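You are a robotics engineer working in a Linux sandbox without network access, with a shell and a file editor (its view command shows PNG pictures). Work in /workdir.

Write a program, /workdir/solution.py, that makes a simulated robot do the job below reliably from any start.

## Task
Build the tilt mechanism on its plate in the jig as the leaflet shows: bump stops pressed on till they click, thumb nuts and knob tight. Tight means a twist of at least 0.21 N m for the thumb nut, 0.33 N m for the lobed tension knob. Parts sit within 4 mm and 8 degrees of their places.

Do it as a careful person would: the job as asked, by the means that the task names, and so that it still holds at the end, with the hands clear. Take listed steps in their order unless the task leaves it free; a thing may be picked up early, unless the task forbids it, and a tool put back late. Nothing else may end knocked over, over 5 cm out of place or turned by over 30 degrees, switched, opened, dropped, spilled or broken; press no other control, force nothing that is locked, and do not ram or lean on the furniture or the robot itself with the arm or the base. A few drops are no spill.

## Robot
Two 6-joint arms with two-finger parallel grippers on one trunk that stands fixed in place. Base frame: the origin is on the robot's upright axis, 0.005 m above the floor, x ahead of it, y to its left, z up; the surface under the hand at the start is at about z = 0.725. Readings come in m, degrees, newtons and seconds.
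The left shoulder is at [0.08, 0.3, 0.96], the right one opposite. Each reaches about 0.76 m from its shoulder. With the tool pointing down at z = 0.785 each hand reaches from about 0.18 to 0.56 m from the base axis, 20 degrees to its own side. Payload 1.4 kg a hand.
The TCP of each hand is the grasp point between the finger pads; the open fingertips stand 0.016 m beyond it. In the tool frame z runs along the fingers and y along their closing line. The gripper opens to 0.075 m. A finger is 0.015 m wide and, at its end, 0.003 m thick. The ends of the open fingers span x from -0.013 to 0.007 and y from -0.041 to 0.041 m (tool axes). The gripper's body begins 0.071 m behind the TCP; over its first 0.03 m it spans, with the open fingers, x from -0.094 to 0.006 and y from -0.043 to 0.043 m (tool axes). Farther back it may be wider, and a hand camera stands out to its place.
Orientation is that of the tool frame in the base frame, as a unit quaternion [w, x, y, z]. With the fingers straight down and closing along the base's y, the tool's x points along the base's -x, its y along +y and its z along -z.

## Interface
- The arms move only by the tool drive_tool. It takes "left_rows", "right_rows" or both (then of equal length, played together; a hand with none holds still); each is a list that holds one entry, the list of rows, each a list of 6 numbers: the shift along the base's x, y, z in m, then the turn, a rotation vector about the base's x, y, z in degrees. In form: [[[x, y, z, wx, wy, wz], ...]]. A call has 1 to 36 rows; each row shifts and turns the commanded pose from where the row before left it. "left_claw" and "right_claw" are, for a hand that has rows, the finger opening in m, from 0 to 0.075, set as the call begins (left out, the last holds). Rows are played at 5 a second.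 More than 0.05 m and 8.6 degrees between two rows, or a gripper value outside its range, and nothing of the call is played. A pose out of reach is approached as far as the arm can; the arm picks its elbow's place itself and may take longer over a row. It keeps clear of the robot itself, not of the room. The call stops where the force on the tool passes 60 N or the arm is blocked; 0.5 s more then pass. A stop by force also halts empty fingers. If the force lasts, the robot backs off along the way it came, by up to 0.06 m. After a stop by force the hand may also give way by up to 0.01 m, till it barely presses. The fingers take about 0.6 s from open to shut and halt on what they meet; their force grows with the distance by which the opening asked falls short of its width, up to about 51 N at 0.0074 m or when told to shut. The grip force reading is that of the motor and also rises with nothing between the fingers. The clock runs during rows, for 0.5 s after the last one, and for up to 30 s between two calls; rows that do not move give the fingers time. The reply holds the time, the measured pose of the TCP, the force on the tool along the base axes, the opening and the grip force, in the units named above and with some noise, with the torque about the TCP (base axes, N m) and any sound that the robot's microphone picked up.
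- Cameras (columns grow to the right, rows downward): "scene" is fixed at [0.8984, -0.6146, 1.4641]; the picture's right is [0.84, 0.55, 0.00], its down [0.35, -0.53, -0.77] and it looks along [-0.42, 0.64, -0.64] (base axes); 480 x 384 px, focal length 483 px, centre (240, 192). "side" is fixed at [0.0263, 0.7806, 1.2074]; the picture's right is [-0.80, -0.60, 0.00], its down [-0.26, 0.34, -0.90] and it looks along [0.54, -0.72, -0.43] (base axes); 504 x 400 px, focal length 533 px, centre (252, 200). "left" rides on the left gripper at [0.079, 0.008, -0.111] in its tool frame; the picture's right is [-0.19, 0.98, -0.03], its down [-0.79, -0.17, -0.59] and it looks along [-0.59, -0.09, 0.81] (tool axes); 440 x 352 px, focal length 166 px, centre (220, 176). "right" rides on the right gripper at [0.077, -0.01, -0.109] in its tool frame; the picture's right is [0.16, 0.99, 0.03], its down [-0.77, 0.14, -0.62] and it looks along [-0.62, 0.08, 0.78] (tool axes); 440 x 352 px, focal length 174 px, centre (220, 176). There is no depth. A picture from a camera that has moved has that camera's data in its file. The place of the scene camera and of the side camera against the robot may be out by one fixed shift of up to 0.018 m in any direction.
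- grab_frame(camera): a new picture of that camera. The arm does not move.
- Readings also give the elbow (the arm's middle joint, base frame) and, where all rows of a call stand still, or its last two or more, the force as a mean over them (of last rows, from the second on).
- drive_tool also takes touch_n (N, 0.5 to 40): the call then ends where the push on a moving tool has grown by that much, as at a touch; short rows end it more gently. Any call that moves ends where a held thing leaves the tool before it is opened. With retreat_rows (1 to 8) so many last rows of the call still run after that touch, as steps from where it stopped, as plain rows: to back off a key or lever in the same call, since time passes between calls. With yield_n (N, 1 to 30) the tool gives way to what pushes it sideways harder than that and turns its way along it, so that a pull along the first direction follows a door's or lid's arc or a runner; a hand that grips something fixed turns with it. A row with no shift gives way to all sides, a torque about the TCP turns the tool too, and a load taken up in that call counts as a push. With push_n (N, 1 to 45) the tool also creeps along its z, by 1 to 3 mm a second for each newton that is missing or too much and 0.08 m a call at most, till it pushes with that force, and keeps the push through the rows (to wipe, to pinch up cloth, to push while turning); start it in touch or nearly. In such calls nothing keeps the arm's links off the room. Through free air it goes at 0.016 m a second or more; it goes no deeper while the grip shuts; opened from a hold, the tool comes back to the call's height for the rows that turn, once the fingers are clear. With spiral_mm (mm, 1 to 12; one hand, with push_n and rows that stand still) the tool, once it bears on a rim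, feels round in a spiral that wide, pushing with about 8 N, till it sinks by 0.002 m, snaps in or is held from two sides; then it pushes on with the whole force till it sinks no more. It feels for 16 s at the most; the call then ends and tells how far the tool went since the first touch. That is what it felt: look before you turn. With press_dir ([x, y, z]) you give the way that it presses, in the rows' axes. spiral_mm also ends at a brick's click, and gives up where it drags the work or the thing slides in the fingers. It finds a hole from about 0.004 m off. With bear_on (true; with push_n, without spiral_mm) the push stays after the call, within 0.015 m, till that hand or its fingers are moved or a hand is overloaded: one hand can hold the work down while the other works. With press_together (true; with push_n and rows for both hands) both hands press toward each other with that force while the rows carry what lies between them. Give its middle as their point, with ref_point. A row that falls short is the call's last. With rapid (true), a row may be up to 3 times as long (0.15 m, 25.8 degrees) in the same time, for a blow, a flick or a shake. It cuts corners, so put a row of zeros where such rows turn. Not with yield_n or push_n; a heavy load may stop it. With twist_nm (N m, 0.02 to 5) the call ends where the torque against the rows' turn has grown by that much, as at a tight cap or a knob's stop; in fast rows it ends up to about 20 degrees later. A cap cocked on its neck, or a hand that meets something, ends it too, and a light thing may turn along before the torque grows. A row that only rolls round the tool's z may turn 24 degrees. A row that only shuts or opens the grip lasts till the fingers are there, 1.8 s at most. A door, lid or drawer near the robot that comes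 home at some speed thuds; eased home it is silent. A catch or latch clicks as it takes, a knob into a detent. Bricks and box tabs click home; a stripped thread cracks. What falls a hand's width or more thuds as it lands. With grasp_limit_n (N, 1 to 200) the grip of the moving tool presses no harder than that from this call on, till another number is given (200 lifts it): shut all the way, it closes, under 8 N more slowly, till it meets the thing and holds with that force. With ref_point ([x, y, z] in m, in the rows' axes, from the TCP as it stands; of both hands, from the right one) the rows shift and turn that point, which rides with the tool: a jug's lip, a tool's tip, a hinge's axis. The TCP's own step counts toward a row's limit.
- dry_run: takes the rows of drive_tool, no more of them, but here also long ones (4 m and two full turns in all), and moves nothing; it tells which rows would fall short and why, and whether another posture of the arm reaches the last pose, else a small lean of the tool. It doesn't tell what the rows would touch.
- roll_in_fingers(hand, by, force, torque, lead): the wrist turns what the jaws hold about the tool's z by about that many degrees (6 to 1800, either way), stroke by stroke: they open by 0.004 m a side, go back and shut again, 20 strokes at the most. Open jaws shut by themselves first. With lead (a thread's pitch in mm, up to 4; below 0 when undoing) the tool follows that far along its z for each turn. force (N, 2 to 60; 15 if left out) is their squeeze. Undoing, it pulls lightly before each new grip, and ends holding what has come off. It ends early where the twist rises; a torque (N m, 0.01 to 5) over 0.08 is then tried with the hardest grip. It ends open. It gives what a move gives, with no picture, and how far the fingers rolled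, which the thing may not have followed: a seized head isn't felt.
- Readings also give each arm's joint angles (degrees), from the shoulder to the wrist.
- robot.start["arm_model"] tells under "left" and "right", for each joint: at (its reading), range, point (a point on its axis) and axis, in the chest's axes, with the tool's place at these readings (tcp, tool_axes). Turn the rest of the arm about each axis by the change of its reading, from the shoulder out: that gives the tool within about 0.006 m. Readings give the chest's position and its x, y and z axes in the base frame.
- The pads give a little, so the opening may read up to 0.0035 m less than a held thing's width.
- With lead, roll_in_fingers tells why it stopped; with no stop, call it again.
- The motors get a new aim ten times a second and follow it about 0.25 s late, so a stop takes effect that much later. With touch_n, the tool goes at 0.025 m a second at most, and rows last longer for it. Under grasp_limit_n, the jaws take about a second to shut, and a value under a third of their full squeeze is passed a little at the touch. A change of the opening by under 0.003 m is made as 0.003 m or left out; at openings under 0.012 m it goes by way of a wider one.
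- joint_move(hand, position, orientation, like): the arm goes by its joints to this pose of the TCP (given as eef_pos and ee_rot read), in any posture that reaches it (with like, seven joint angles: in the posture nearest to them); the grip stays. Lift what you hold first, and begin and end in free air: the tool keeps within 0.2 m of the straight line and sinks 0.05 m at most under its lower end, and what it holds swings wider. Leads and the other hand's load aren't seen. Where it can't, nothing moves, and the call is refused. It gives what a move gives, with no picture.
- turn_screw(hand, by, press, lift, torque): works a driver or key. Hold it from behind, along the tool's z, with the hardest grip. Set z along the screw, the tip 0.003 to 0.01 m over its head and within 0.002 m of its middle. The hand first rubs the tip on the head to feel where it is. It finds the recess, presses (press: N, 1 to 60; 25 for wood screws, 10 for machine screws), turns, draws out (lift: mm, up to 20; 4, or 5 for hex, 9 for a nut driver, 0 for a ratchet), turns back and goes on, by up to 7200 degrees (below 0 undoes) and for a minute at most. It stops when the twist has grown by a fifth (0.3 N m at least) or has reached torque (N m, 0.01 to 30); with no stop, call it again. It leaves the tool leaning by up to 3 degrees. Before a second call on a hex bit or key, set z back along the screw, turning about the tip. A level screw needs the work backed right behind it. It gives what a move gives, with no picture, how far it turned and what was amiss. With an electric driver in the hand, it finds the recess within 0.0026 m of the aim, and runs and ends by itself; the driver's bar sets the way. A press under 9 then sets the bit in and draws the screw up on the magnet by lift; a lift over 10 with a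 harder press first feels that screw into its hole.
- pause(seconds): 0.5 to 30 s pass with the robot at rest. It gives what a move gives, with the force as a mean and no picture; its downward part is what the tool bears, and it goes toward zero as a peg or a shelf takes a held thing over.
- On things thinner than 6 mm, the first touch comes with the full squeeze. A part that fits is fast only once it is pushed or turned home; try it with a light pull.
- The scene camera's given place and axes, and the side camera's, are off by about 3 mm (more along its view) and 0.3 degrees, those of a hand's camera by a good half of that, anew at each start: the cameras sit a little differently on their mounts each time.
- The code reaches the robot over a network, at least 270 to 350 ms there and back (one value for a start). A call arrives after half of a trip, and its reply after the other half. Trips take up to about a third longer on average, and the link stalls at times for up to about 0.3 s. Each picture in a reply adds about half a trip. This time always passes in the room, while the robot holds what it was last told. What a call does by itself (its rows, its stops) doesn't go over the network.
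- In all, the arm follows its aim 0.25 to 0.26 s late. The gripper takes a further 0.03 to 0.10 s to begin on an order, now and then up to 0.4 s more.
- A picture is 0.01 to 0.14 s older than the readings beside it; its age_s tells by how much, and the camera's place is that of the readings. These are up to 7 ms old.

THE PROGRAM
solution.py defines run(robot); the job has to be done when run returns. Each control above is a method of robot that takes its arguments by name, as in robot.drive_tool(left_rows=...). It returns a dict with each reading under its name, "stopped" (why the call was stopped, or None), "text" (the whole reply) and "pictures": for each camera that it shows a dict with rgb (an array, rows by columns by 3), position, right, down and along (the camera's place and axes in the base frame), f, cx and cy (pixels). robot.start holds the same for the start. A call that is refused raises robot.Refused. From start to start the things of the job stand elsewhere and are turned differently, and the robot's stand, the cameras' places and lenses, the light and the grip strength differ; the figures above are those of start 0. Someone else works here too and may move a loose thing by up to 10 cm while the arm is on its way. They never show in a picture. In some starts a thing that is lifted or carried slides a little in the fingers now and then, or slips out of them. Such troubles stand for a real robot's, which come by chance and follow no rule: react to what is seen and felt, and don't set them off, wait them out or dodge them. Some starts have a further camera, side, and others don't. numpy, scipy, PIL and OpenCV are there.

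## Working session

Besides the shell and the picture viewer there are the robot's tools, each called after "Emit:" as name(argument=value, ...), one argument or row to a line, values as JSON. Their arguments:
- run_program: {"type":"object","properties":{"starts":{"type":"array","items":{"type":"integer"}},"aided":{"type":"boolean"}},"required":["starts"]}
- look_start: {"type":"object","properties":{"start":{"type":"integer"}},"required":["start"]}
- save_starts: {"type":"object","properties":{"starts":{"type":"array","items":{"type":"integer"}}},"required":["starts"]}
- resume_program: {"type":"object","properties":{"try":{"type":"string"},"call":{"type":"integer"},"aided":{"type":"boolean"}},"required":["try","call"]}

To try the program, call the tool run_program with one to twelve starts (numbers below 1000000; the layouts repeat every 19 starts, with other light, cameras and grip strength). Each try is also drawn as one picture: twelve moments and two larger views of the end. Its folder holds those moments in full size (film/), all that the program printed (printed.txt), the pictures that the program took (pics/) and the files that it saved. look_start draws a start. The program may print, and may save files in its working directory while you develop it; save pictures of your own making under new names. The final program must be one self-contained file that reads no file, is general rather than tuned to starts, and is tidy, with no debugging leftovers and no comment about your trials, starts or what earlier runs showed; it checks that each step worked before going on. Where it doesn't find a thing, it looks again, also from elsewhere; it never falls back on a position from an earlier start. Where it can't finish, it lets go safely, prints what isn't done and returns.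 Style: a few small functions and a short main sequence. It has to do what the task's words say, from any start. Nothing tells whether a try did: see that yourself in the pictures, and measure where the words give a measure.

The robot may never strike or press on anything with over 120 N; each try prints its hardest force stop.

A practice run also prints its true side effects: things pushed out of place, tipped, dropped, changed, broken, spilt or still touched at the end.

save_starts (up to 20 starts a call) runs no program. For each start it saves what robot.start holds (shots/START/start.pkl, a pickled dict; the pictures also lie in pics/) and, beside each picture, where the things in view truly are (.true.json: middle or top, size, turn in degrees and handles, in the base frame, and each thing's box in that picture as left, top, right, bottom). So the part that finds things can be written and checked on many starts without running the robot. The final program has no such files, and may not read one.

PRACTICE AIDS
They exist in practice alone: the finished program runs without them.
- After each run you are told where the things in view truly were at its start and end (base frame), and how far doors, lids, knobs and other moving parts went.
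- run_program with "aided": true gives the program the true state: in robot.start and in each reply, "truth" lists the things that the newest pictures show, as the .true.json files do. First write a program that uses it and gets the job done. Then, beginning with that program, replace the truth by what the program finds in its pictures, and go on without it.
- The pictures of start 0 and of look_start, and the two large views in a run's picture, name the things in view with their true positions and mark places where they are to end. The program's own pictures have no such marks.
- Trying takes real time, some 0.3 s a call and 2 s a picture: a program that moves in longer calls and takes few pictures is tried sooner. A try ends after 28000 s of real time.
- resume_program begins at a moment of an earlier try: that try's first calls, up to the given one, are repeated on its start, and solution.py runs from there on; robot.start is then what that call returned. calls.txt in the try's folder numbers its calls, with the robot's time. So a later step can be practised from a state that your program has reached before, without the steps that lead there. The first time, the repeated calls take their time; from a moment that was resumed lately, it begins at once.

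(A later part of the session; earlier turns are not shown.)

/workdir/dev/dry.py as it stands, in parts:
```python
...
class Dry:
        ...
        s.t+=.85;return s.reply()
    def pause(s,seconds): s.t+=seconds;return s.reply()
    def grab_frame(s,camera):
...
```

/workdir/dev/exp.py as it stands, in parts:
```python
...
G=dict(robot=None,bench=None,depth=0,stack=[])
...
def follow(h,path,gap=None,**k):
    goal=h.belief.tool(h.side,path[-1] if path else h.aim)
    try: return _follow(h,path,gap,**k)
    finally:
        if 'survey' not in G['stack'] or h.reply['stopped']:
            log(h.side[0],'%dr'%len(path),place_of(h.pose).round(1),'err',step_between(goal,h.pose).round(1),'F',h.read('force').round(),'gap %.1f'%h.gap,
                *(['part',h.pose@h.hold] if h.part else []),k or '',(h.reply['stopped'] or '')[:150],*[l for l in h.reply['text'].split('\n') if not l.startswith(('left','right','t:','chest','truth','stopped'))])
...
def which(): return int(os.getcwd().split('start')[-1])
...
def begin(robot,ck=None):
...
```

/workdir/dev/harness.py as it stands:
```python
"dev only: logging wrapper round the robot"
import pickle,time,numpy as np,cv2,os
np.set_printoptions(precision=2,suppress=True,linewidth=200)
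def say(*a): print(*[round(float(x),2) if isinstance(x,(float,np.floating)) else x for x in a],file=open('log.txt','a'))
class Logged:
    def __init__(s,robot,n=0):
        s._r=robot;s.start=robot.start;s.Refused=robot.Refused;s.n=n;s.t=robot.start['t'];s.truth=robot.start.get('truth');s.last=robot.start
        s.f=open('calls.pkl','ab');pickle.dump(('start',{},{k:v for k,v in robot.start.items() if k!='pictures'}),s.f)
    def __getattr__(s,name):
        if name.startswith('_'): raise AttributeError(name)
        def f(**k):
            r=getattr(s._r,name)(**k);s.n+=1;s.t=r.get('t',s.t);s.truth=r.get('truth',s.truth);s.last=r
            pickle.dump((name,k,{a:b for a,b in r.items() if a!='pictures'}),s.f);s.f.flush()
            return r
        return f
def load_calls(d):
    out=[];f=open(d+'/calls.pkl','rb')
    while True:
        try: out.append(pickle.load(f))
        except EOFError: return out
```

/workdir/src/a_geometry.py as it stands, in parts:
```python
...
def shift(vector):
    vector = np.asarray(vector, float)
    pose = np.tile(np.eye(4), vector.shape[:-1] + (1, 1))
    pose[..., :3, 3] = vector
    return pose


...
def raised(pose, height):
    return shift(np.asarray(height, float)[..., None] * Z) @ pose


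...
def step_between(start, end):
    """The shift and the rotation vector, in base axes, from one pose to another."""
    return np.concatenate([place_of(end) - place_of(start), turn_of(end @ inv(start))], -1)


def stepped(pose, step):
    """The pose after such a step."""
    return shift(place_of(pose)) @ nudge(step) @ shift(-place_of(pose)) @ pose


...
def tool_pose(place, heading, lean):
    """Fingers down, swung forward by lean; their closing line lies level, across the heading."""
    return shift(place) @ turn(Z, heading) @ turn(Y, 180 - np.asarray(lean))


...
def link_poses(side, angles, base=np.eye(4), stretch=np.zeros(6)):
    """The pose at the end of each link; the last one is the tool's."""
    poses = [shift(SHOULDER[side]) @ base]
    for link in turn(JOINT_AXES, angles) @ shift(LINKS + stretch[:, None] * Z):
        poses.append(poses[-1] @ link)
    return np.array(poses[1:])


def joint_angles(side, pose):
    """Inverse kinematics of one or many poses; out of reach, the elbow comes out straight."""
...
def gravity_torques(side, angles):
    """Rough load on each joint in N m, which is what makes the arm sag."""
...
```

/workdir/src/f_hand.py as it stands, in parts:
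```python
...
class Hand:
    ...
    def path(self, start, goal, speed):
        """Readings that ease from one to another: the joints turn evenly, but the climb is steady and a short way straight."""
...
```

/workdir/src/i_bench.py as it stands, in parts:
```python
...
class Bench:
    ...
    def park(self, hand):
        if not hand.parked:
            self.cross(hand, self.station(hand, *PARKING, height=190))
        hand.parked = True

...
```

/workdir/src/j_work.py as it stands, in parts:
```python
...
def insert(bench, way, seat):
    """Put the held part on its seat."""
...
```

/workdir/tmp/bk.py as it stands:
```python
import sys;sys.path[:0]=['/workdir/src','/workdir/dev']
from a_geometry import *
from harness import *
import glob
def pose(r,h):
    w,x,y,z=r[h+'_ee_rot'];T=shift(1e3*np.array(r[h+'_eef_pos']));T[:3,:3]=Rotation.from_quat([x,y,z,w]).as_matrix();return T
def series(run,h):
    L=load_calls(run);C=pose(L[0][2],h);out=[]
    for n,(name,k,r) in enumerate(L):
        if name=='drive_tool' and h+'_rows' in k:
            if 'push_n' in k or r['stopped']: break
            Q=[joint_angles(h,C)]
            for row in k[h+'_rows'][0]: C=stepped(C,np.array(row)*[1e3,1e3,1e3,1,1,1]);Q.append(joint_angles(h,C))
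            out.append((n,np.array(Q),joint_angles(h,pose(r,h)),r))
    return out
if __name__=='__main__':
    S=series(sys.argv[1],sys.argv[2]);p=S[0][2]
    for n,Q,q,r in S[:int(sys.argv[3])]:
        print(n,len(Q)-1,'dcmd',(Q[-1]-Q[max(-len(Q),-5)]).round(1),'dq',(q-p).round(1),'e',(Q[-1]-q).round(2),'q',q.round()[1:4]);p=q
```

```bash
cd /workdir && grep -h -B4 "FAILED take.*between" runs/011_*/log.txt | grep -E " 4r |FAILED" | cut -c1-150; echo; grep -h -A1 -E "^ *[0-9]+ +[0-9]+  (l|r) 4r" runs/011_*/log.txt | grep " 5r.*part" | grep -o -E "gap [0-9.]+" | tr '\n' ' '; echo; awk '$1>=336 && $1<=530' runs/011_start18/log.txt | grep -v -E "feel_hold .*(left|right)|look |checkp|locate" | grep -E "part|FITTED|feel" | sed -E 's/ +/ /g; s/ [lr] ([0-9]+r) \[[^]]*\]/ \1/' | cut -c1-200
```

```text
 377   816  l 4r [-52.7 293.7  27.4] err [ 0.6 -4.6 -0.9 -0.6  0.  -0.5] F [0. 0. 1.] gap 0.0  
 379   819  ! FAILED take the pivot pin is not between the fingers
 389   831  l 4r [-52.  299.2  25.5] err [-0.3  0.5 -2.6 -0.2  0.1  0.2] F [-1.  0.  1.] gap 0.0  
 391   834  ! FAILED take the pivot pin is not between the fingers
 401   846  l 4r [-52.5 295.8  27.6] err [-1.4 -2.2 -0.6 -0.6  0.3 -0. ] F [-2.  1.  2.] gap 0.0  
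 403   849  ! FAILED take the pivot pin is not between the fingers
 108   216  r 4r [-278.    61.8   49.5] err [ 24.2 -23.9  41.9   2.   -0.1  -7.5] F [-0. -2.  0.] gap 0.0  
 110   220  ! FAILED take the bump stop is not between the fingers
 120   231  r 4r [-277.6   61.    85.6] err [ 24.  -24.1  77.7  -1.6  -2.4  -4.6] F [-0. -0.  0.] gap 0.0  
 122   234  ! FAILED take the bump stop is not between the fingers
 249   490  r 4r [-139.7   26.9   65.2] err [ 50.4 -59.4  57.9   5.6   0.6 -17.8] F [-1. -0. -0.] gap 0.0  
 251   494  ! FAILED take the bump stop is not between the fingers
 261   505  r 4r [-139.8   28.   102.8] err [ 50.5 -58.4  95.5   5.1   0.6 -18.3] F [ 1. -2. -0.] gap 0.0  
 263   508  ! FAILED take the bump stop is not between the fingers
 308   602  l 4r [-131.5  144.7   84.4] err [45.5 65.4 79.5  6.2 10.1  8.5] F [-0.  1.  1.] gap 0.0  
 310   605  ! FAILED take the saddle bush is not between the fingers
 320   616  l 4r [-144.6  113.8   93.1] err [32.7 34.3 88.2  4.2  5.6  5.4] F [-0.  1.  0.] gap 0.0  
 322   620  ! FAILED take the saddle bush is not between the fingers
  84   165  l 4r [-245.3 -104.5   45.2] err [ 0.4 -0.1 40.8 11.4 36.6 38.2] F [ 0. -1. -1.] gap 0.0  
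  86   169  ! FAILED take the bump stop is not between the fingers
  96   182  l 4r [-245.3 -104.    69.8] err [ 0.5  0.2 65.4  7.1 23.8 21.6] F [ 1. -1. -0.] gap 0.0  
  98   185  ! FAILED take the bump stop is not between the fingers

gap 12.0 gap 12.3 gap 12.3 gap 12.0 gap 22.9 gap 14.3 gap 19.2 gap 14.0 gap 11.5 gap 19.5 gap 14.2 gap 13.8 gap 13.8 gap 14.2 gap 13.5 gap 12.8 gap 17.7 gap 12.8 gap 13.0 gap 12.8 gap 12.8 gap 11.2 gap 8.8 gap 11.6 gap 7.0 gap 12.8 gap 12.8 gap 12.4 gap 16.1 gap 11.8 gap 11.8 gap 16.1 gap 11.8 gap 11.8 gap 12.7 gap 12.9 gap 12.6 gap 12.6 gap 11.7 gap 11.7 gap 11.7 gap 11.7 gap 10.9 gap 12.2 gap 12.5 gap 12.7 
 336 645 10r err [ 0.2 0.5 3.5 0.2 -0.1 -0.2] F [-3. -2. 1.] gap 11.0 part [-29.7 4.6 28.5] t0.2 
 337 645 < feel_hold (0.58 0.72)
 338 647 3r err [ 0. 1.5 1.8 -0.2 0.1 0.5] F [ 5. 3. -0.] gap 11.0 part [-30. 5.4 14.8] t0.3 
 339 648 1r err [-0.3 -0.4 -1.8 -0.2 -0. 0. ] F [ 1. 1. -0.] gap 11.0 part [-30.3 3.6 11.2] t0.2 
 340 649 1r err [-0.6 -0.4 -1.6 -0.2 0.2 0. ] F [-0. 0. -2.] gap 11.0 part [-30.6 3.5 11.4] t0.2 
 341 650 1r err [-1.1 -0.7 -2.1 -0. 0. 0.1] F [-0. -0. -1.] gap 11.0 part [-31.1 3.3 10.9] t0.0 
 342 653 8r err [ 0.2 0.2 6.4 0.3 -0.2 0.1] F [-1. -0. 2.] gap 11.0 part [-29.7 4.3 9.4] t0.3 
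 343 660 33r err [ 0.1 0.4 6.1 0.3 -0.2 0.1] F [4. 3. 2.] gap 11.0 part [-29.8 4.5 9.1] t0.3 
 344 662 3r err [-0.7 -0.7 -8.5 0.1 -0.1 0.1] F [-0. 0. -2.] gap 11.0 part [-30.6 3.3 9.5] t0.1 
 345 662 < feel_hold (0.48 0.60)
 346 663 1r err [-0.3 -0.8 -3.2 -0. -0.1 -0.1] F [ 4. 3. -4.] gap 11.0 part [-30.3 3.2 9.8] t0.1 
 347 664 1r err [-0.6 -1.1 -3.3 -0.1 0. -0.1] F [-1. -2. -6.] gap 11.0 part [-30.6 2.8 9.7] t0.1 
 348 665 1r err [ 0.2 1.1 8.7 0.2 0.4 -0. ] F [ 1. 0. -2.] gap 11.0 part [-29.9 5.1 21.7] t0.4 
 349 666 1r err [ 1. 1.6 6.3 0.3 -0.2 -0. ] F [ 6. 6. -1.] gap 11.0 part [-28.9 5.7 19.3] t0.4 
 350 669 8r err [ 1.1 2.5 8.3 0.6 -0.4 -0. ] F [0. 0. 1.] gap 11.0 part [-28.8 6.7 11.3] t0.7 
 351 676 33r err [ 2.2 1.2 8. 0.2 -0.4 0. ] F [-0. -1. 1.] gap 11.0 part [-27.6 5.3 11. ] t0.4 
 352 678 3r err [ 0.5 -0.9 2.5 -0.2 -0.1 -0.1] F [ 0. 0. -1.] gap 11.0 part [-29.4 3. 20.5] t0.2 
 353 678 < feel_hold (0.55 0.70)
 354 679 1r err [ 2.2 2.2 6.3 0.9 -0.6 0. ] F [-1. -0. 1.] gap 11.0 part [-27.5 6.6 19.3] t1.1 
 355 680 1r err [-1.5 0.3 -1.3 -0.5 0.5 0. ] F [-6. -5. -0.] gap 11.0 part [-31.7 4.1 11.8] t0.7 
 356 681 1r err [-0.8 0.4 -2.2 0. 0. -0.1] F [ 3. 2. -1.] gap 11.0 part [-30.8 4.4 10.8] t0.0 
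 357 682 1r err [-0.4 -0.1 -2.4 -0.2 0.2 -0. ] F [-0. 0. -0.] gap 11.0 part [-30.5 3.8 10.6] t0.2 
 358 685 8r err [-0.2 -0. 6.3 0. 0. -0. ] F [0. 0. 1.] gap 11.0 part [-30.2 4. 9.3] t0.0 
 359 703 3r err [ 0.2 0.3 1. -0.9 -0.9 0.2] F [ 1. 1. 11.] gap 11.0 part [-29.5 4. 4.1] t1.2 {'push_n': 8, 'spiral_mm': 4, 'press_dir': [0, 0, -1]} the right tool went since the first touch: [0.0003, 
 360 704 4r err [ 0.4 0.2 4.9 -0.6 -0.6 0.1] F [-2. 1. 14.] gap 11.0 part [-29.3 3.9 3.9] t0.9 
 361 704 < feel_hold (0.45 0.59)
 362 706 1r err [-0.2 0.3 0.2 -0.1 -0. -0. ] F [-1. -0. 11.] gap 11.0 part [-30. 3.7 5. ] t2.0 
 363 707 3r err [ 0.6 1.9 -2. 0.2 -0.3 0.1] F [-1. -0. 12.] gap 20.3 part [-29. 5.5 2.7] t1.8 
 366 711 FITTED bush[-29.6 0.7 19.9] t2 h-180 s0.63 [ 0.15 -3.69 4.89 -2.14 -2.85 -179.67]
 376 729 5r err [-2.3 0.1 -6.4 -0.3 0.6 0. ] F [ 0. -1. -1.] gap 8.8 part [-41.8 295.9 37.8] t0.4 
 377 729 < feel_hold (0.43 0.47)
 378 730 1r err [-0.7 0.1 0.8 -0. -0.2 0.1] F [-1. -1. -2.] gap 8.8 part [-42.3 295.3 70.3] t0.3 
 379 734 13r err [ 0.4 2.1 1.6 0. -0.2 0.4] F [-6. 6. -0.] gap 8.8 part [ 0.5 6.1 47.1] t9.0 
 380 734 < feel_hold (0.55 0.64)
 381 736 3r err [ 0.9 -1. 2.4 -0. -0.2 -0.2] F [-1. -0. -0.] gap 8.8 part [ 0.9 3. 35.9] t9.0 
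 382 736 1r err [-0.1 0.5 -2.2 0. 0.3 0.1] F [ 1. -0. -2.] gap 8.8 part [-0.2 4.5 31.3] t9.0 
 383 738 1r err [-1.8 -1.5 -2.5 0.1 0.3 -0.1] F [11. -8. -3.] gap 8.8 part [-1.9 2.5 30.9] t8.9 
 384 738 1r err [-1.9 0.2 -3.1 0.2 0.4 0. ] F [ 0. 1. -1.] gap 8.8 part [-2. 4.2 30.3] t8.8 
 385 741 8r err [ 0.8 -1.3 4.1 -0.1 -0. -0.1] F [ 1. -1. 0.] gap 8.8 part [ 0.8 2.7 27.6] t9.1 
 386 748 33r err [-1.6 0.6 -1.5 0.1 0.4 -0.1] F [ 4. -3. -2.] gap 8.8 part [-1.7 4.6 21.9] t8.9 
 387 750 4r err [-0.5 -0.1 5.1 -0.2 0.1 -0.1] F [-0. 0. 1.] gap 8.8 part [-0.5 3.9 19.6] t9.2 
 388 750 < feel_hold (0.42 0.64)
 389 752 1r err [-0.1 0. 0.5 -0. 0. 0. ] F [ 2. -2. 0.] gap 8.8 part [-0.6 3.7 19.1] t9.0 
 390 753 3r err [ 0.6 -1.2 3.7 -0.4 -0.1 -0.1] F [-1. 2. -2.] gap 17.9 part [ 0.1 2.3 22.4] t9.4 
 393 756 FITTED pin[-1. 4. 19.] t6 h-0 s0.41 [-1. 0.04 -0.53 -5.53 1.66 -0.13]
 402 773 5r err [-4. 1. -9.4 -0. 1.2 0.1] F [14. -3. -2.] gap 11.6 part [146.5 248. 15.9] t1.8 
 403 773 < feel_hold (0.39 0.60)
 404 775 3r err [ 1. 2.5 6.1 0.1 -0.6 0.1] F [-9. 3. 0.] gap 11.6 part [146.3 253. 65.1] t1.8 
 405 778 10r err [ 2.2 -4.5 3.3 0. -0.4 0.2] F [ 3. -2. 2.] gap 11.6 part [ 2.4 27.5 33.3] t0.4 
 406 778 < feel_hold (0.39 0.37)
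 407 780 3r err [-1.2 1.5 -4.3 0.1 0.2 0. ] F [ 7. -4. 1.] gap 11.6 part [-1.2 33.6 13.7] t0.2 
 408 781 1r err [-1.7 1.1 -2.6 0.2 0.4 -0.1] F [ 5. -2. -1.] gap 11.6 part [-1.8 33.2 15.4] t0.5 
 409 782 1r err [-0.2 0. -0.5 -0.2 0. -0.1] F [-2. 1. -0.] gap 11.6 part [-0.2 32. 17.5] t0.2 
 410 784 8r err [ 2.8 -1.2 6.6 -0.5 -0.6 -0.1] F [-0. 0. -0.] gap 11.6 part [ 3. 30.6 14.6] t0.8 
 411 792 33r err [ 4. -3.5 5.7 -0.9 -1. -0.2] F [ 4. -3. 0.] gap 11.6 part [ 4.3 28.2 13.7] t1.3 
 412 793 3r err [-0. -1. -0.7 -0.3 0.2 -0.1] F [-4. 3. -1.] gap 11.6 part [-0.1 30.9 22.3] t0.4 
 413 793 < feel_hold (0.36 0.45)
 414 794 1r err [ 0.5 -0.6 2.6 0.2 -0. -0.1] F [0. 0. 0.] gap 11.6 part [ 0.5 31.5 20.6] t0.2 
 415 795 1r err [ 0.7 0.6 0.3 -0. -0.1 0.1] F [ 2. -2. -0.] gap 11.6 part [ 0.8 32.6 18.3] t0.1 
 416 796 1r err [ 0.6 0. -0. -0. -0.1 0.1] F [ 2. -1. 0.] gap 11.6 part [ 0.6 32. 18. ] t0.2 
 417 799 8r err [ 1.7 -0.9 4.9 -0.3 -0.8 -0. ] F [ 0. -0. 1.] gap 11.6 part [ 1.9 31. 12.9] t0.8 
 418 806 33r err [ 4.2 -1.8 5.5 -1. -1.1 0. ] F [ 8. -6. -1.] gap 11.6 part [ 4.6 29.9 13.5] t1.4 
 419 808 3r err [-1.4 0.1 -3.4 -0.4 0.3 0. ] F [ 0. -1. -1.] gap 11.6 part [-1.5 32. 19.6] t0.5 
 420 808 < feel_hold (0.32 0.45)
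 421 809 1r err [ 1.2 -1.3 4.5 0.1 -0.4 -0. ] F [-1. 0. -0.] gap 11.6 part [ 1.4 30.7 22.5] t0.5 
 422 810 1r err [ 1.8 -0.7 2. -0.1 -0.6 0.1] F [-2. 1. 1.] gap 11.6 part [ 2. 31.3 20. ] t0.6 
 423 812 1r err [-1. -0.4 0.1 -0.1 0.1 -0.4] F [-9. 6. 2.] gap 11.6 part [-1.1 31.5 18.1] t0.2 
 424 813 1r err [-0.8 1.4 -2.4 -0.1 0.1 0.1] F [-0. -1. 0.] gap 11.6 part [-0.9 33.3 15.6] t0.2 
 425 815 8r err [ 1. 0.9 2.6 -0.3 -0.1 0.2] F [-1. 0. 1.] gap 11.6 part [ 1.1 32.8 10.6] t0.3 
 426 817 4r err [ 1.2 0.9 3.6 -0.4 -0.2 0.2] F [-1. 0. 2.] gap 11.6 part [ 1.2 32.8 2.6] t0.4 
 427 817 < feel_hold (0.41 0.44)
 428 818 1r err [-0.3 0.8 0.1 0. 0.2 0.1] F [-7. 5. 1.] gap 11.6 part [ 0.3 33.7 3.1] t0.3 
 429 820 3r err [ 0.2 0.7 0.2 -0. 0. 0.1] F [-1. 1. 1.] gap 20.8 part [ 0.9 33.6 3.2] t0.4 
 432 823 FITTED spring[ 0.3 31.8 11. ] t6 h-46 s0.46 [ 0.9 0.23 -0.23 4.88 -2.9 -45.63]
 441 838 5r err [-4.2 0.3 -8. -0.2 0.7 -0.1] F [ 0. -0. -2.] gap 7.0 part [-23.2 365.9 35.9] t1.4 
 442 838 < feel_hold (0.57 0.57)
 443 840 1r err [ 1.3 1.1 2.9 0. -0.1 -0.1] F [-1. -1. -4.] gap 7.0 part [-22.3 366.6 72.3] t1.5 
 444 843 13r err [ 3.8 1.6 5.4 0.2 -0.3 0.1] F [ 6. -5. -0.] gap 7.0 part [ 3.9 57.5 51.7] t0.4 
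 445 843 < feel_hold (0.66 0.62)
 446 845 3r err [-0.5 -0.1 -0. 0.2 -0.2 -0.3] F [ 0. 1. -0.] gap 7.0 part [-0.5 56.1 34.4] t0.3 
 447 848 8r err [-1.7 -0. -2.1 0.3 0. -0.1] F [-3. 2. 0.] gap 7.0 part [-1.7 56.1 22.4] t0.3 
 448 849 4r err [-0.1 -0.7 4.9 0.1 -0.3 -0.1] F [-1. 1. 2.] gap 7.0 part [-0.1 55.4 20.2] t0.3 
 449 849 < feel_hold (0.65 0.57)
 450 851 1r err [-0.3 -0.5 0.8 -0. 0.1 -0. ] F [ 3. -1. -0.] gap 7.0 part [ 0.1 55. 22.1] t0.2 
 451 852 3r err [ 0. -0.6 0.3 -0. -0. -0. ] F [ 1. -1. 0.] gap 16.1 part [ 0.5 54.8 21.6] t0.3 
 454 856 FITTED rod[47.3 43.9 21.4] t0 h-0 s0.69 [ 0.35 -0.36 0.64 -0.21 -0.26 -0.04]
 463 872 5r err [-2. 0.6 -7.2 0.1 0.8 0. ] F [ 0. -0. -2.] gap 12.8 part [ 21.6 283.8 19.3] t0.8 
 464 872 < feel_hold (0.52 0.76)
 465 874 3r err [ 0.5 -0.3 -0.2 -0. -0.2 -0.1] F [ 4. -1. -1.] gap 12.8 part [ 22. 283.1 61.8] t0.6 
 466 876 9r err [ 1.1 2.4 5. -0.2 -0.8 -0.1] F [-6. 6. -1.] gap 12.8 part [29.5 90.3 67. ] t0.8 
 467 876 < feel_hold (0.45 0.75)
 468 878 3r err [ 1.1 -0.1 1.9 0.4 -0.1 0.1] F [ 1. -2. 1.] gap 12.8 part [29.2 88. 51.9] t0.4 
 469 879 1r err [-0. -0.6 -2.4 0. 0. 0.1] F [ 3. -1. 0.] gap 12.8 part [28. 87.4 47.6] t0.0 
 470 880 1r err [ 0. -0. -2.2 0. 0.2 0.1] F [-0. 1. -0.] gap 12.8 part [27.9 88. 47.8] t0.2 
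 471 881 1r err [ 0.8 -0.8 0.5 -0.1 0.1 0. ] F [ 0. -0. -1.] gap 12.8 part [28.7 87.1 50.5] t0.1 
 472 884 8r err [ 0.3 -0.7 3.5 -0.2 0. 0. ] F [-0. 0. -0.] gap 12.8 part [28.3 87.2 43.6] t0.2 
 473 887 12r err [-0.5 -0.7 5.3 -0.1 0.1 0. ] F [-0. -0. 1.] gap 12.8 part [27.4 87.3 4.3] t0.1 
 474 887 < feel_hold (0.09 0.53)
 475 889 3r err [-0.4 -0.6 0.5 -0. 0. -0. ] F [ 1. -0. -1.] gap 12.8 part [27.3 87.4 4.7] t0.3 
 476 890 3r err [-0.5 -0.6 0.1 -0.3 0.2 0. ] F [-0. -0. -1.] gap 21.9 part [27. 87.2 4.3] t0.7 
 479 893 FITTED sleeve[27.2 89. 21.9] t1 h0 s0.50 [-0.69 0.83 2.89 -0.62 -0.27 0.2 ]
 488 906 5r err [-2.2 1.3 -7.3 0.4 0.6 -0.1] F [-0. 0. -1.] gap 12.8 part [ -4.2 145.3 18.2] t0.7 
 489 906 < feel_hold (0.51 0.77)
 490 907 3r err [ 0.5 -0.4 0.1 -0. -0. 0. ] F [-1. 1. -1.] gap 12.8 part [ -3.6 144.8 62.1] t0.7 
 491 909 6r err [ 1.6 0.4 4.8 -0.4 -0.3 0.3] F [-6. 8. -1.] gap 12.8 part [-26.2 88.2 66.8] t0.5 
 492 909 < feel_hold (0.42 0.69)
 493 911 3r err [ 1.6 0.3 2.7 -0.2 -0.1 0. ] F [-0. 0. 0.] gap 12.8 part [-26.3 88.3 52.7] t0.2 
 494 912 1r err [-0.4 0.1 -1.4 -0. -0.1 -0. ] F [-4. 4. -1.] gap 12.8 part [-28.4 88.1 48.6] t0.1 
 495 913 1r err [-0.5 0.3 -1.2 0.1 0.4 -0. ] F [-2. 2. 0.] gap 12.8 part [-28.7 88.3 48.8] t0.4 
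 496 914 1r err [-0.4 -1.4 -2.5 -0. 0. -0.2] F [ 2. -1. -0.] gap 12.8 part [-28.4 86.5 47.5] t0.1 
 497 917 8r err [ 0.1 -0.9 1.3 -0.3 -0.4 -0. ] F [0. 0. 0.] gap 12.8 part [-27.7 87. 41.3] t0.4 
 498 920 12r err [ 0.3 -1.1 4.7 -0.2 -0.4 -0.1] F [-2. 1. 4.] gap 12.8 part [-27.5 86.8 3.7] t0.5 
 499 920 < feel_hold (0.14 0.48)
 500 922 1r err [ 0.3 0.1 1. -0. 0. -0.1] F [ 4. -5. -2.] gap 12.8 part [-27.9 87.5 5.4] t0.8 
 501 923 3r err [-1. -0.2 -0.5 -0. -0. -0. ] F [-0. -0. -0.] gap 21.9 part [-29.1 87.1 3.8] t0.8 
 504 926 FITTED sleeve[-28. 88. 21.4] t1 h15 s0.54 [-0.01 -0.36 2.44 -1.47 0.05 15.37]
 513 940 5r err [-2.9 0.5 -7.1 0.1 0.7 0. ] F [ 0. 0. -2.] gap 12.4 part [103.1 109.5 18.2] t0.9 
 514 940 < feel_hold (0.45 0.78)
 515 942 3r err [-0.7 -0.1 0.3 -0.1 -0. 0.2] F [-1. 1. -0.] gap 12.3 part [102.3 110. 62.4] t1.0 
 516 946 16r err [ 2.2 -1.1 6.6 0. 0.1 -0.4] F [-5. 5. -0.] gap 12.3 part [ 30.2 -81.1 68.6] t0.1 
 517 946 < feel_hold (0.59 0.68)
 518 948 3r err [-0.7 1.9 -1.9 0.3 0.2 0.1] F [-7. 8. -1.] gap 12.3 part [ 27.3 -78. 48.1] t0.3 
 519 949 1r err [ 1.6 -1.2 -0.3 -0.2 -0.3 0.1] F [ 8. -11. -0.] gap 12.3 part [ 29.8 -81.3 49.7] t0.3 
 520 950 1r err [ 0.5 -1. -1.2 -0.1 -0.1 0. ] F [ 5. -9. -1.] gap 12.3 part [ 28.6 -81.1 48.8] t0.2 
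 521 951 1r err [-1.9 1. -1.2 0.2 0.2 0.1] F [ 3. -3. -1.] gap 12.3 part [ 26. -78.9 48.8] t0.3 
 522 953 8r err [-1.3 0.6 -0.1 -0. -0.1 0.2] F [ 2. -3. -0.] gap 12.3 part [ 26.7 -79.5 39.9] t0.1 
 523 956 12r err [-1.5 0.1 5.9 -0.2 -0.2 0. ] F [-2. 2. 0.] gap 12.3 part [ 26.6 -80. 5. ] t0.3 
 524 956 < feel_hold (0.20 0.47)
 525 958 3r err [-0.4 -0.2 0.4 -0. -0.1 -0. ] F [ 1. -1. -1.] gap 12.3 part [ 27. -79.8 4.6] t0.2 
 526 960 3r err [-1.9 1.3 0.1 0.1 -0. 0. ] F [ 1. -2. 0.] gap 22.4 part [ 25.4 -78.3 4.3] t0.1 
 529 963 FITTED sleeve[ 26.7 -79.4 19.7] t0 h30 s0.47 [-1.42 0.54 0.69 -0.19 0.41 30.48]
```

```bash
cd /workdir && cat > tmp/bk2.py <<'E'
import sys;sys.path[:0]=['/workdir/src','/workdir/dev','/workdir/tmp']
from a_geometry import *
from harness import *
from bk import pose
import glob
def series(run,h):
    L=load_calls(run);C=pose(L[0][2],h);out=[]
    for n,(name,k,r) in enumerate(L):
        if name=='drive_tool' and h+'_rows' in k:
            if 'push_n' in k or r['stopped'] or 'out of reach' in r['text'] or k.get(h+'_claw')==0: break
            Q=[joint_angles(h,C)]
            for row in k[h+'_rows'][0]: C=stepped(C,np.array(row)*[1e3,1e3,1e3,1,1,1]);Q.append(joint_angles(h,C))
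            out.append([n,np.array(Q),joint_angles(h,pose(r,h)),r['t'],[]])
        elif out and h+'_eef_pos' in r: out[-1][4].append((r['t']-out[-1][3],joint_angles(h,pose(r,h))-out[-1][2]))
    return out
for run in sorted(glob.glob('runs/010_*'))[:6]:
  for h in('left','right'):
    S=series(run,h);E=np.array([Q[-1]-q for n,Q,q,t,_ in S]);T=np.array([gravity_torques(h,q) for n,Q,q,t,_ in S]);D=np.array([np.tanh((Q[-1]-Q[max(-len(Q),-4)])/.7) for n,Q,q,t,_ in S])
    o=[]
    for j in range(6):
        A=np.c_[np.ones(len(S)),T[:,j],D[:,j]];c=np.linalg.lstsq(A,E[:,j],rcond=1e-3)[0];o.append('%5.2f %5.2f %5.2f (%.2f>%.2f)'%(*c,E[:,j].std(),(E[:,j]-A@c).std()))
    print(run[-7:],h[0],len(S),' | '.join(o))
S=series('runs/011_start18','left')
for s in S:
    if len(s[4])>3: print([(round(t,1),d.round(2)) for t,d in s[4][:6]])
print(load_calls('runs/011_start18')[3])
E
python tmp/bk2.py | cut -c1-900
```

```text
_start0 l 26 -0.02  0.00  0.20 (0.20>0.10) | -0.14 -0.00  0.32 (0.36>0.26) | -0.12  0.10  0.26 (0.57>0.52) | -0.30  0.28  0.12 (0.44>0.42) |  0.05 -0.64  0.10 (0.17>0.12) | -0.05  0.00  0.21 (0.27>0.20)
_start0 r 32  0.09  0.00  0.07 (0.16>0.14) | -0.06  0.02  0.30 (0.36>0.23) |  0.98 -0.25 -0.03 (0.40>0.38) | -0.13  0.16  0.10 (0.30>0.29) |  0.01 -0.40  0.15 (0.16>0.11) |  0.21  0.00  0.13 (0.23>0.19)
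start10 l 29 -0.07  0.00  0.15 (0.22>0.17) |  0.38 -0.09  0.42 (0.54>0.35) | -1.44  0.39  0.18 (0.64>0.61) |  0.09 -0.25  0.14 (0.38>0.34) | -0.06 -0.35  0.17 (0.14>0.07) | -0.05  0.00  0.15 (0.21>0.16)
start10 r 32  0.05  0.00  0.11 (0.24>0.22) | -0.39  0.08  0.35 (0.47>0.28) |  4.11 -0.98  0.13 (0.70>0.50) |  0.09  0.74  0.13 (0.45>0.36) |  0.02  0.12  0.25 (0.24>0.16) | -0.04 -0.00  0.09 (0.25>0.24)
start13 l 38  0.03  0.00  0.11 (0.16>0.13) |  0.31 -0.04  0.32 (0.38>0.24) | -1.29  0.30  0.23 (0.40>0.34) | -0.10 -0.20  0.09 (0.33>0.30) |  0.02  0.73  0.18 (0.19>0.15) |  0.03  0.00  0.14 (0.20>0.15)
start13 r 29 -0.01  0.00  0.14 (0.19>0.16) |  0.74 -0.07  0.37 (0.63>0.51) | -6.32  1.26  0.05 (0.98>0.76) |  0.26 -0.87  0.15 (0.56>0.41) | -0.06  0.34  0.28 (0.20>0.13) |  0.06 -0.00  0.24 (0.26>0.18)
start14 l 38 -0.18  0.00  0.18 (0.26>0.19) | -0.12 -0.01  0.34 (0.41>0.31) | -0.23  0.08  0.06 (0.39>0.39) |  0.08 -0.48  0.22 (0.64>0.57) |  0.00 -2.06  0.03 (0.29>0.26) | -0.12  0.00  0.14 (0.30>0.28)
start14 r 25 -0.16  0.00  0.18 (0.21>0.15) | -0.27  0.03  0.24 (0.38>0.31) | -0.56  0.14  0.25 (0.50>0.45) | -0.23 -0.06  0.19 (0.31>0.25) | -0.07  0.15  0.23 (0.17>0.11) | -0.14  0.00  0.21 (0.27>0.21)
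start16 l 35 -0.06  0.00  0.15 (0.19>0.13) |  0.09 -0.04  0.32 (0.37>0.23) | -1.65  0.52  0.23 (0.59>0.54) | -0.66 -0.30  0.11 (0.46>0.43) |  0.02 -0.80  0.11 (0.18>0.14) | -0.02  0.00  0.20 (0.26>0.18)
start16 r 27 -0.16  0.00  0.12 (0.18>0.16) |  0.24 -0.02  0.27 (0.32>0.22) |  0.11 -0.06  0.19 (0.32>0.26) |  0.09 -0.02  0.16 (0.26>0.21) | -0.06  1.12  0.17 (0.17>0.15) | -0.08 -0.00  0.06 (0.16>0.15)
start18 l 38 -0.21  0.00  0.10 (0.20>0.18) | -0.07 -0.01  0.32 (0.39>0.26) | -0.01  0.08  0.16 (0.56>0.54) | -0.17 -0.13 -0.01 (0.40>0.39) | -0.00 -0.29  0.12 (0.17>0.15) | -0.12  0.00  0.13 (0.27>0.24)
start18 r 27 -0.10  0.00  0.15 (0.20>0.16) |  0.10 -0.01  0.36 (0.37>0.21) | -0.84  0.21  0.38 (0.46>0.31) | -0.06 -0.01  0.23 (0.32>0.24) | -0.02 -2.18  0.17 (0.22>0.12) | -0.07  0.00  0.29 (0.28>0.15)
[(2.4, array([-0.03,  0.01, -0.01,  0.  , -0.  , -0.03])), (7.8, array([-0.03,  0.01, -0.01,  0.  , -0.  , -0.03])), (10.7, array([-0.02, -0.01,  0.01, -0.  , -0.  , -0.02])), (13.1, array([-0.03,  0.01, -0.01,  0.  , -0.  , -0.03])), (15.9, array([-0.03,  0.01, -0.01,  0.  , -0.  , -0.03])), (18.4, array([-0.02, -0.01,  0.01, -0.  , -0.  , -0.02]))]
('grab_frame', {'camera': 'left'}, {'stopped': None, 'text': 'taken', 'taken': '', 'truth': [{'name': 'saddle bush', 'centre': [0.342, 0.045, 0.749], 'size': [0.024, 0.012, 0.022], 'yaw': -104.0, 'tilt': 90, 'foot_top_z': [0.737, 0.761]}, {'name': 'saddle bush', 'centre': [0.376, -0.141, 0.76], 'size': [0.024, 0.012, 0.022], 'yaw': -137.0, 'tilt': 0, 'foot_top_z': [0.749, 0.771]}, {'name': 'pivot pin', 'centre': [0.457, 0.231, 0.768], 'size': [0.014, 0.083, 0.014], 'yaw': -91.0, 'tilt': 9, 'foot_top_z': [0.76, 0.775]}, {'name': 'small spring', 'centre': [0.642, 0.178, 0.756], 'size': [0.013, 0.013, 0.015], 'yaw': -108.0, 'tilt':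 0, 'foot_top_z': [0.749, 0.764]}, {'name': 'height lever rod', 'centre': [0.525, 0.287, 0.768], 'size': [0.044, 0.182, 0.014], 'yaw': -91.0, 'tilt': 0, 'foot_top_z': [0.761, 0.775]}, {'name': 'spacer sleeve', 'centre': [0.491, 0.081, 0.764], 'size': [0.014, 0.014
```

```bash
cd /workdir && cat > tmp/bk3.py <<'E'
import sys;sys.path[:0]=['/workdir/src','/workdir/dev','/workdir/tmp']
from a_geometry import *
from harness import *
from bk import pose
import glob
def jac(h,q):
    P=link_poses(h,q);return np.array([step_between(P[-1],link_poses(h,q+1e-3*np.eye(6)[j])[-1])/1e-3 for j in range(6)]).T
for run in sorted(glob.glob('runs/010_*')+glob.glob('runs/009_*')+glob.glob('runs/008_*')):
  for h in('left','right'):
    try: L=load_calls(run)
    except Exception: continue
    C=pose(L[0][2],h);E=[];T=[]
    for n,(name,k,r) in enumerate(L):
        if name=='drive_tool' and h+'_rows' in k:
            if 'push_n' in k or r['stopped'] or 'out of reach' in r['text']: break
            for row in k[h+'_rows'][0]: C=stepped(C,np.array(row)*[1e3,1e3,1e3,1,1,1])
            q=joint_angles(h,pose(r,h));J=jac(h,q);E.append(joint_angles(h,C)-q);T.append(np.degrees(J[:3].T@r[h+'_force']/1e3)+J[3:].T@r[h+'_ft_torque'])
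    E=np.array(E);T=np.array(T)
    if len(E)>10 and np.abs(E[:,:2]).max()>1.5:
        o=[]
        for j in range(6):
            A=np.c_[np.ones(len(E)),-T[:,j]];c=np.linalg.lstsq(A,E[:,j],rcond=None)[0];o.append('%5.2f (%.2f>%.2f)'%(c[1],E[:,j].std(),(E[:,j]-A@c).std()))
        print(run[5:],h[0],len(E),' | '.join(o))
E
python tmp/bk3.py; grep -A22 "> slide_jig" runs/011_start4/log.txt | cut -c1-140
```

```text
009_start1 l 42  0.53 (0.29>0.21) |  0.49 (0.63>0.47) |  0.16 (0.31>0.28) |  0.20 (0.77>0.76) |  1.41 (0.58>0.47) |  0.76 (0.26>0.26)
009_start2 l 50  0.10 (0.21>0.21) |  0.47 (0.52>0.40) |  0.19 (0.35>0.30) | -0.05 (0.54>0.54) |  0.45 (0.39>0.38) | -0.26 (0.25>0.25)
009_start5 l 58  0.09 (0.16>0.16) |  0.54 (0.65>0.39) |  0.08 (0.32>0.31) |  0.16 (0.60>0.59) |  0.25 (0.21>0.21) | -0.99 (0.18>0.17)
009_start6 l 52  0.00 (0.17>0.17) |  0.51 (0.71>0.45) |  0.01 (0.38>0.38) |  0.03 (0.71>0.71) | -0.08 (0.17>0.17) |  0.36 (0.17>0.17)
010_start0 l 43  0.48 (0.33>0.24) |  0.03 (0.39>0.39) |  0.05 (0.52>0.52) |  0.05 (0.54>0.53) |  1.14 (0.37>0.33) |  0.64 (0.27>0.26)
010_start10 l 46  0.58 (0.37>0.26) | -0.07 (0.54>0.54) | -0.03 (0.64>0.63) |  0.25 (0.81>0.76) |  1.92 (0.43>0.31) |  0.53 (0.24>0.24)
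010_start10 r 32  0.07 (0.24>0.24) |  0.10 (0.47>0.46) |  0.02 (0.70>0.70) | -0.02 (0.45>0.45) | -0.31 (0.24>0.23) |  0.37 (0.25>0.25)
010_start13 r 46  0.32 (0.25>0.23) |  0.13 (0.53>0.51) | -0.06 (0.81>0.81) |  0.21 (0.66>0.61) |  2.00 (0.46>0.37) |  0.42 (0.26>0.25)
010_start16 r 44  0.47 (0.32>0.24) |  0.02 (0.34>0.34) |  0.02 (0.37>0.37) |  0.15 (0.74>0.72) |  2.28 (0.61>0.50) | -0.02 (0.19>0.19)
010_start18 r 44  0.71 (0.31>0.22) | -0.06 (0.40>0.40) |  0.17 (0.51>0.46) |  0.27 (0.96>0.92) |  2.89 (0.70>0.58) |  0.97 (0.26>0.24)
010_start3 l 48  0.52 (0.34>0.29) | -0.13 (0.40>0.38) |  0.12 (0.51>0.47) |  0.07 (0.60>0.60) |  0.70 (0.27>0.25) |  0.33 (0.28>0.28)
010_start4 r 41  0.37 (0.23>0.18) |  0.14 (0.51>0.49) |  0.00 (0.67>0.67) |  0.12 (0.72>0.70) |  1.86 (0.49>0.38) |  0.56 (0.22>0.21)
010_start8 r 42  0.57 (0.30>0.16) |  0.07 (0.35>0.34) |  0.00 (0.43>0.43) |  0.21 (1.00>0.95) |  1.83 (0.53>0.45) |  0.27 (0.20>0.20)
 120   220 > slide_jig  stud[  0.  -32.   49.5] t0 h0 s1.00 ((378 7.78) (405 7.78))
 121   226  l 24r [-238.7  431.3  195.5] err [0.8 1.1 1.9 0.7 0.5 0. ] F [3. 2. 1.] gap 40.2  
 122   230  r 15r [ -3.1 -33.6 121.5] err [-1.3 -0.3  1.8  0.1 -0.  -0.4] F [ 1. -0.  1.] gap 32.1  
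 123   230  look 220 [-0.92  0.51 -0.15 -0.19 -0.06 -0.07]
 124   233  r 6r [ -0.2 -34.2  72.9] err [ 1.6 -0.9  3.2  0.2 -0.5 -0.4] F [9. 6. 0.] gap 32.1  
 125   233  look 212 [-0.21 -0.43 -0.12 -0.01 -0.06 -0.04]
 126   235  r 1r [ -3.  -33.8  67.3] err [-1.2 -0.5 -2.4  0.   0.3  0.2] F [-5. -3.  0.] gap 32.1  
 127   236  r 1r [ -1.1 -31.9  69.4] err [ 0.7  1.4 -0.2 -0.   0.1  0.2] F [10.  6.  1.] gap 32.1  
 128   237  r 1r [ -3.9 -34.6  64.8] err [-2.1 -1.4 -4.9 -0.2  0.7  0.2] F [ 2.  1. -0.] gap 32.1  
 129   238  r 1r [ -2.1 -33.5  68.5] err [-0.3 -0.2 -1.2 -0.2  0.   0.2] F [-1. -2. -1.] gap 32.1  
 130   239  r 3r [ -1.9 -33.3  68.9] err [-0.1 -0.  -0.8 -0.2  0.   0.2] F [2. 1. 0.] gap 7.5  
 131   245  r 26r [-113.   -25.    69.3] err [18.7  8.6 -0.4  2.2 -3.6 -1.2] F [ 7.  4. -5.] gap 7.5  
 132   245  look 192 [ 13.05 -16.06   0.11  -0.11   0.05   9.21]
 133   249  r 9r [-24.5 -44.6  68.7] err [18.2 14.6 -0.9  3.3 -3.5 -1.2] F [ 6.  4. -6.] gap 7.5  
 134   249  look 192 [ 3.22 -2.86  0.11  0.07 -0.02  1.91]
 135   251  r 3r [ -0.9 -34.   68.7] err [ 1.7  0.8 -0.3  0.2 -0.3 -0.2] F [ 1. -1. -2.] gap 7.5  
 136   253  r 9r [  3.8 -35.6  68.7] err [-18.7  -2.5  -0.2  -1.5   1.9   1.1] F [-6. -0.  1.] gap 7.5  
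 137   253  look 195 [-0.78 -1.24 -0.16 -0.09 -0.02  0.54]
 138   256  r 8r [ 11.8 -36.3  68.4] err [-22.8  -7.4  -0.3  -2.4   3.1   1.5] F [-6.  0.  1.] gap 7.5  
 139   256  look 199 [-1.26  1.2  -0.02 -0.02 -0.02 -0.66]
 140   259  r 5r [ -2.3 -34.   68.3] err [-27.1 -11.9  -0.4  -3.4   4.2   1.4] F [-8. -1.  3.] gap 7.5  
 141   259  look 201 [ 0.11  0.22 -0.07 -0.04 -0.    0.01]
 142   261  r 5r [ -2.1 -33.7  68.6] err [-30.9 -16.5  -0.   -4.3   4.9   1.5] F [-8. -3.  3.] gap 7.5  
```

```bash
cd /workdir && cp solution.py dev/main_011.py && cat > solution.py <<'E'
import sys;sys.path.insert(0,'/workdir/dev')
from exp import *
D=np.array([.2,.4,.3,.25,.25,.25])
def run(robot):
    B=begin(robot);r=G['robot'];rng=np.random.default_rng(which());G['stack'].append('survey');out=[]
    h=B.hands[which()%2];sg=1 if h.side=='left' else -1
    try:
        B.park(B.hands[1-which()%2])
        if which()<4:
            def go(T,pattern=(),speed=60,during=0):
                path=h.path(h.aim,T,speed);n=len(path);path=path+[T]*len(pattern);amp=np.r_[during*(-1.)**(np.arange(n)-n),pattern]
                P=[]
                for p,a in zip(path,amp):
                    q=joint_angles(h.side,p);P.append(link_poses(h.side,q+a*D)[-1]@inv(link_poses(h.side,q)[-1])@p)
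                h.follow(P);return step_between(T,h.reading)
            alt=lambda a,n:np.r_[np.linspace(a,0,n+1)*(-1.)**np.arange(n+1)]
            M={'plain':dict(),'rest':dict(pattern=[0]*6),'d1.5':dict(pattern=alt(1.5,6)),'d3':dict(pattern=alt(3,6)),'d5':dict(pattern=alt(5,10)),'d3long':dict(pattern=alt(3,14)),'two':dict(pattern=np.repeat(alt(2,6),2)),
               'dur2':dict(pattern=alt(2,4),during=2,speed=15),'slow':dict(speed=15)}
            for x,y,hd in((370,88,-30),(428,60,-90),(410,-10,-30)):
                T=tool_pose([x,sg*y,810],sg*hd,0);go(raised(T,60),speed=200)
                for name,k in M.items():
                    E=[]
                    for i in range(6):
                        go(shift([*rng.uniform(-8,8,2),rng.uniform(-5,15)])@T);E.append(go(T,**k));out.append((x,y,name,E[-1],joint_angles(h.side,T)-joint_angles(h.side,h.reading)))
                    say(x,y,'%7s'%name,np.mean(E,0).round(2),np.std(E,0,ddof=1).round(2),np.std([o[-1] for o in out[-6:]],0,ddof=1).round(2))
        else:
            T0=tool_pose([330,sg*300,850],0,0);h.follow(h.path(h.aim,T0,200))
            while len(out)<700:
                T=tool_pose([rng.uniform(200,400),sg*rng.uniform(-150,520),rng.choice([745,745,800,860])],rng.uniform(-180,180),rng.uniform(-40,56))
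                q=joint_angles(h.side,T)
                if np.minimum(q-JOINT_LOW,JOINT_HIGH-q).min()<3: continue
                P=np.array([h.aim]+h.path(h.aim,T,300))
                if len(P)>37: continue
                rep=r.dry_run(**{h.side+'_rows':[(step_between(P[:-1],P[1:])*[1e-3,1e-3,1e-3,1,1,1]).tolist()]});out.append((h.side,P,rep['text']))
                if len(out)<15: say(len(P)-1,rep['text'][:400])
    except Exception: say(traceback.format_exc());print(traceback.format_exc()[-600:])
    pickle.dump(out,open('out.pkl','wb'))
E
sed -i 's/    def pause(s,seconds)/    def dry_run(s,**k): return dict(text="")\n    def pause(s,seconds)/' dev/dry.py; python dev/dry.py 1 | tail -3;  python dev/dry.py 4 | tail -3
```

```text
23 
26 
Traceback (most recent call last):
  File "/workdir/dev/dry.py", line 32, in <module>
    D=[pickle.load(open(f'/workdir/tmp/parts_{t}.pkl','rb'))[i] for t in('survey','survey2')]
       ~~~~~~~~~~~~~~~~~~~~~~~~~~~~~~~~~~~~~~~~~~~~~~~~~~~~~^^^
KeyError: 1
```

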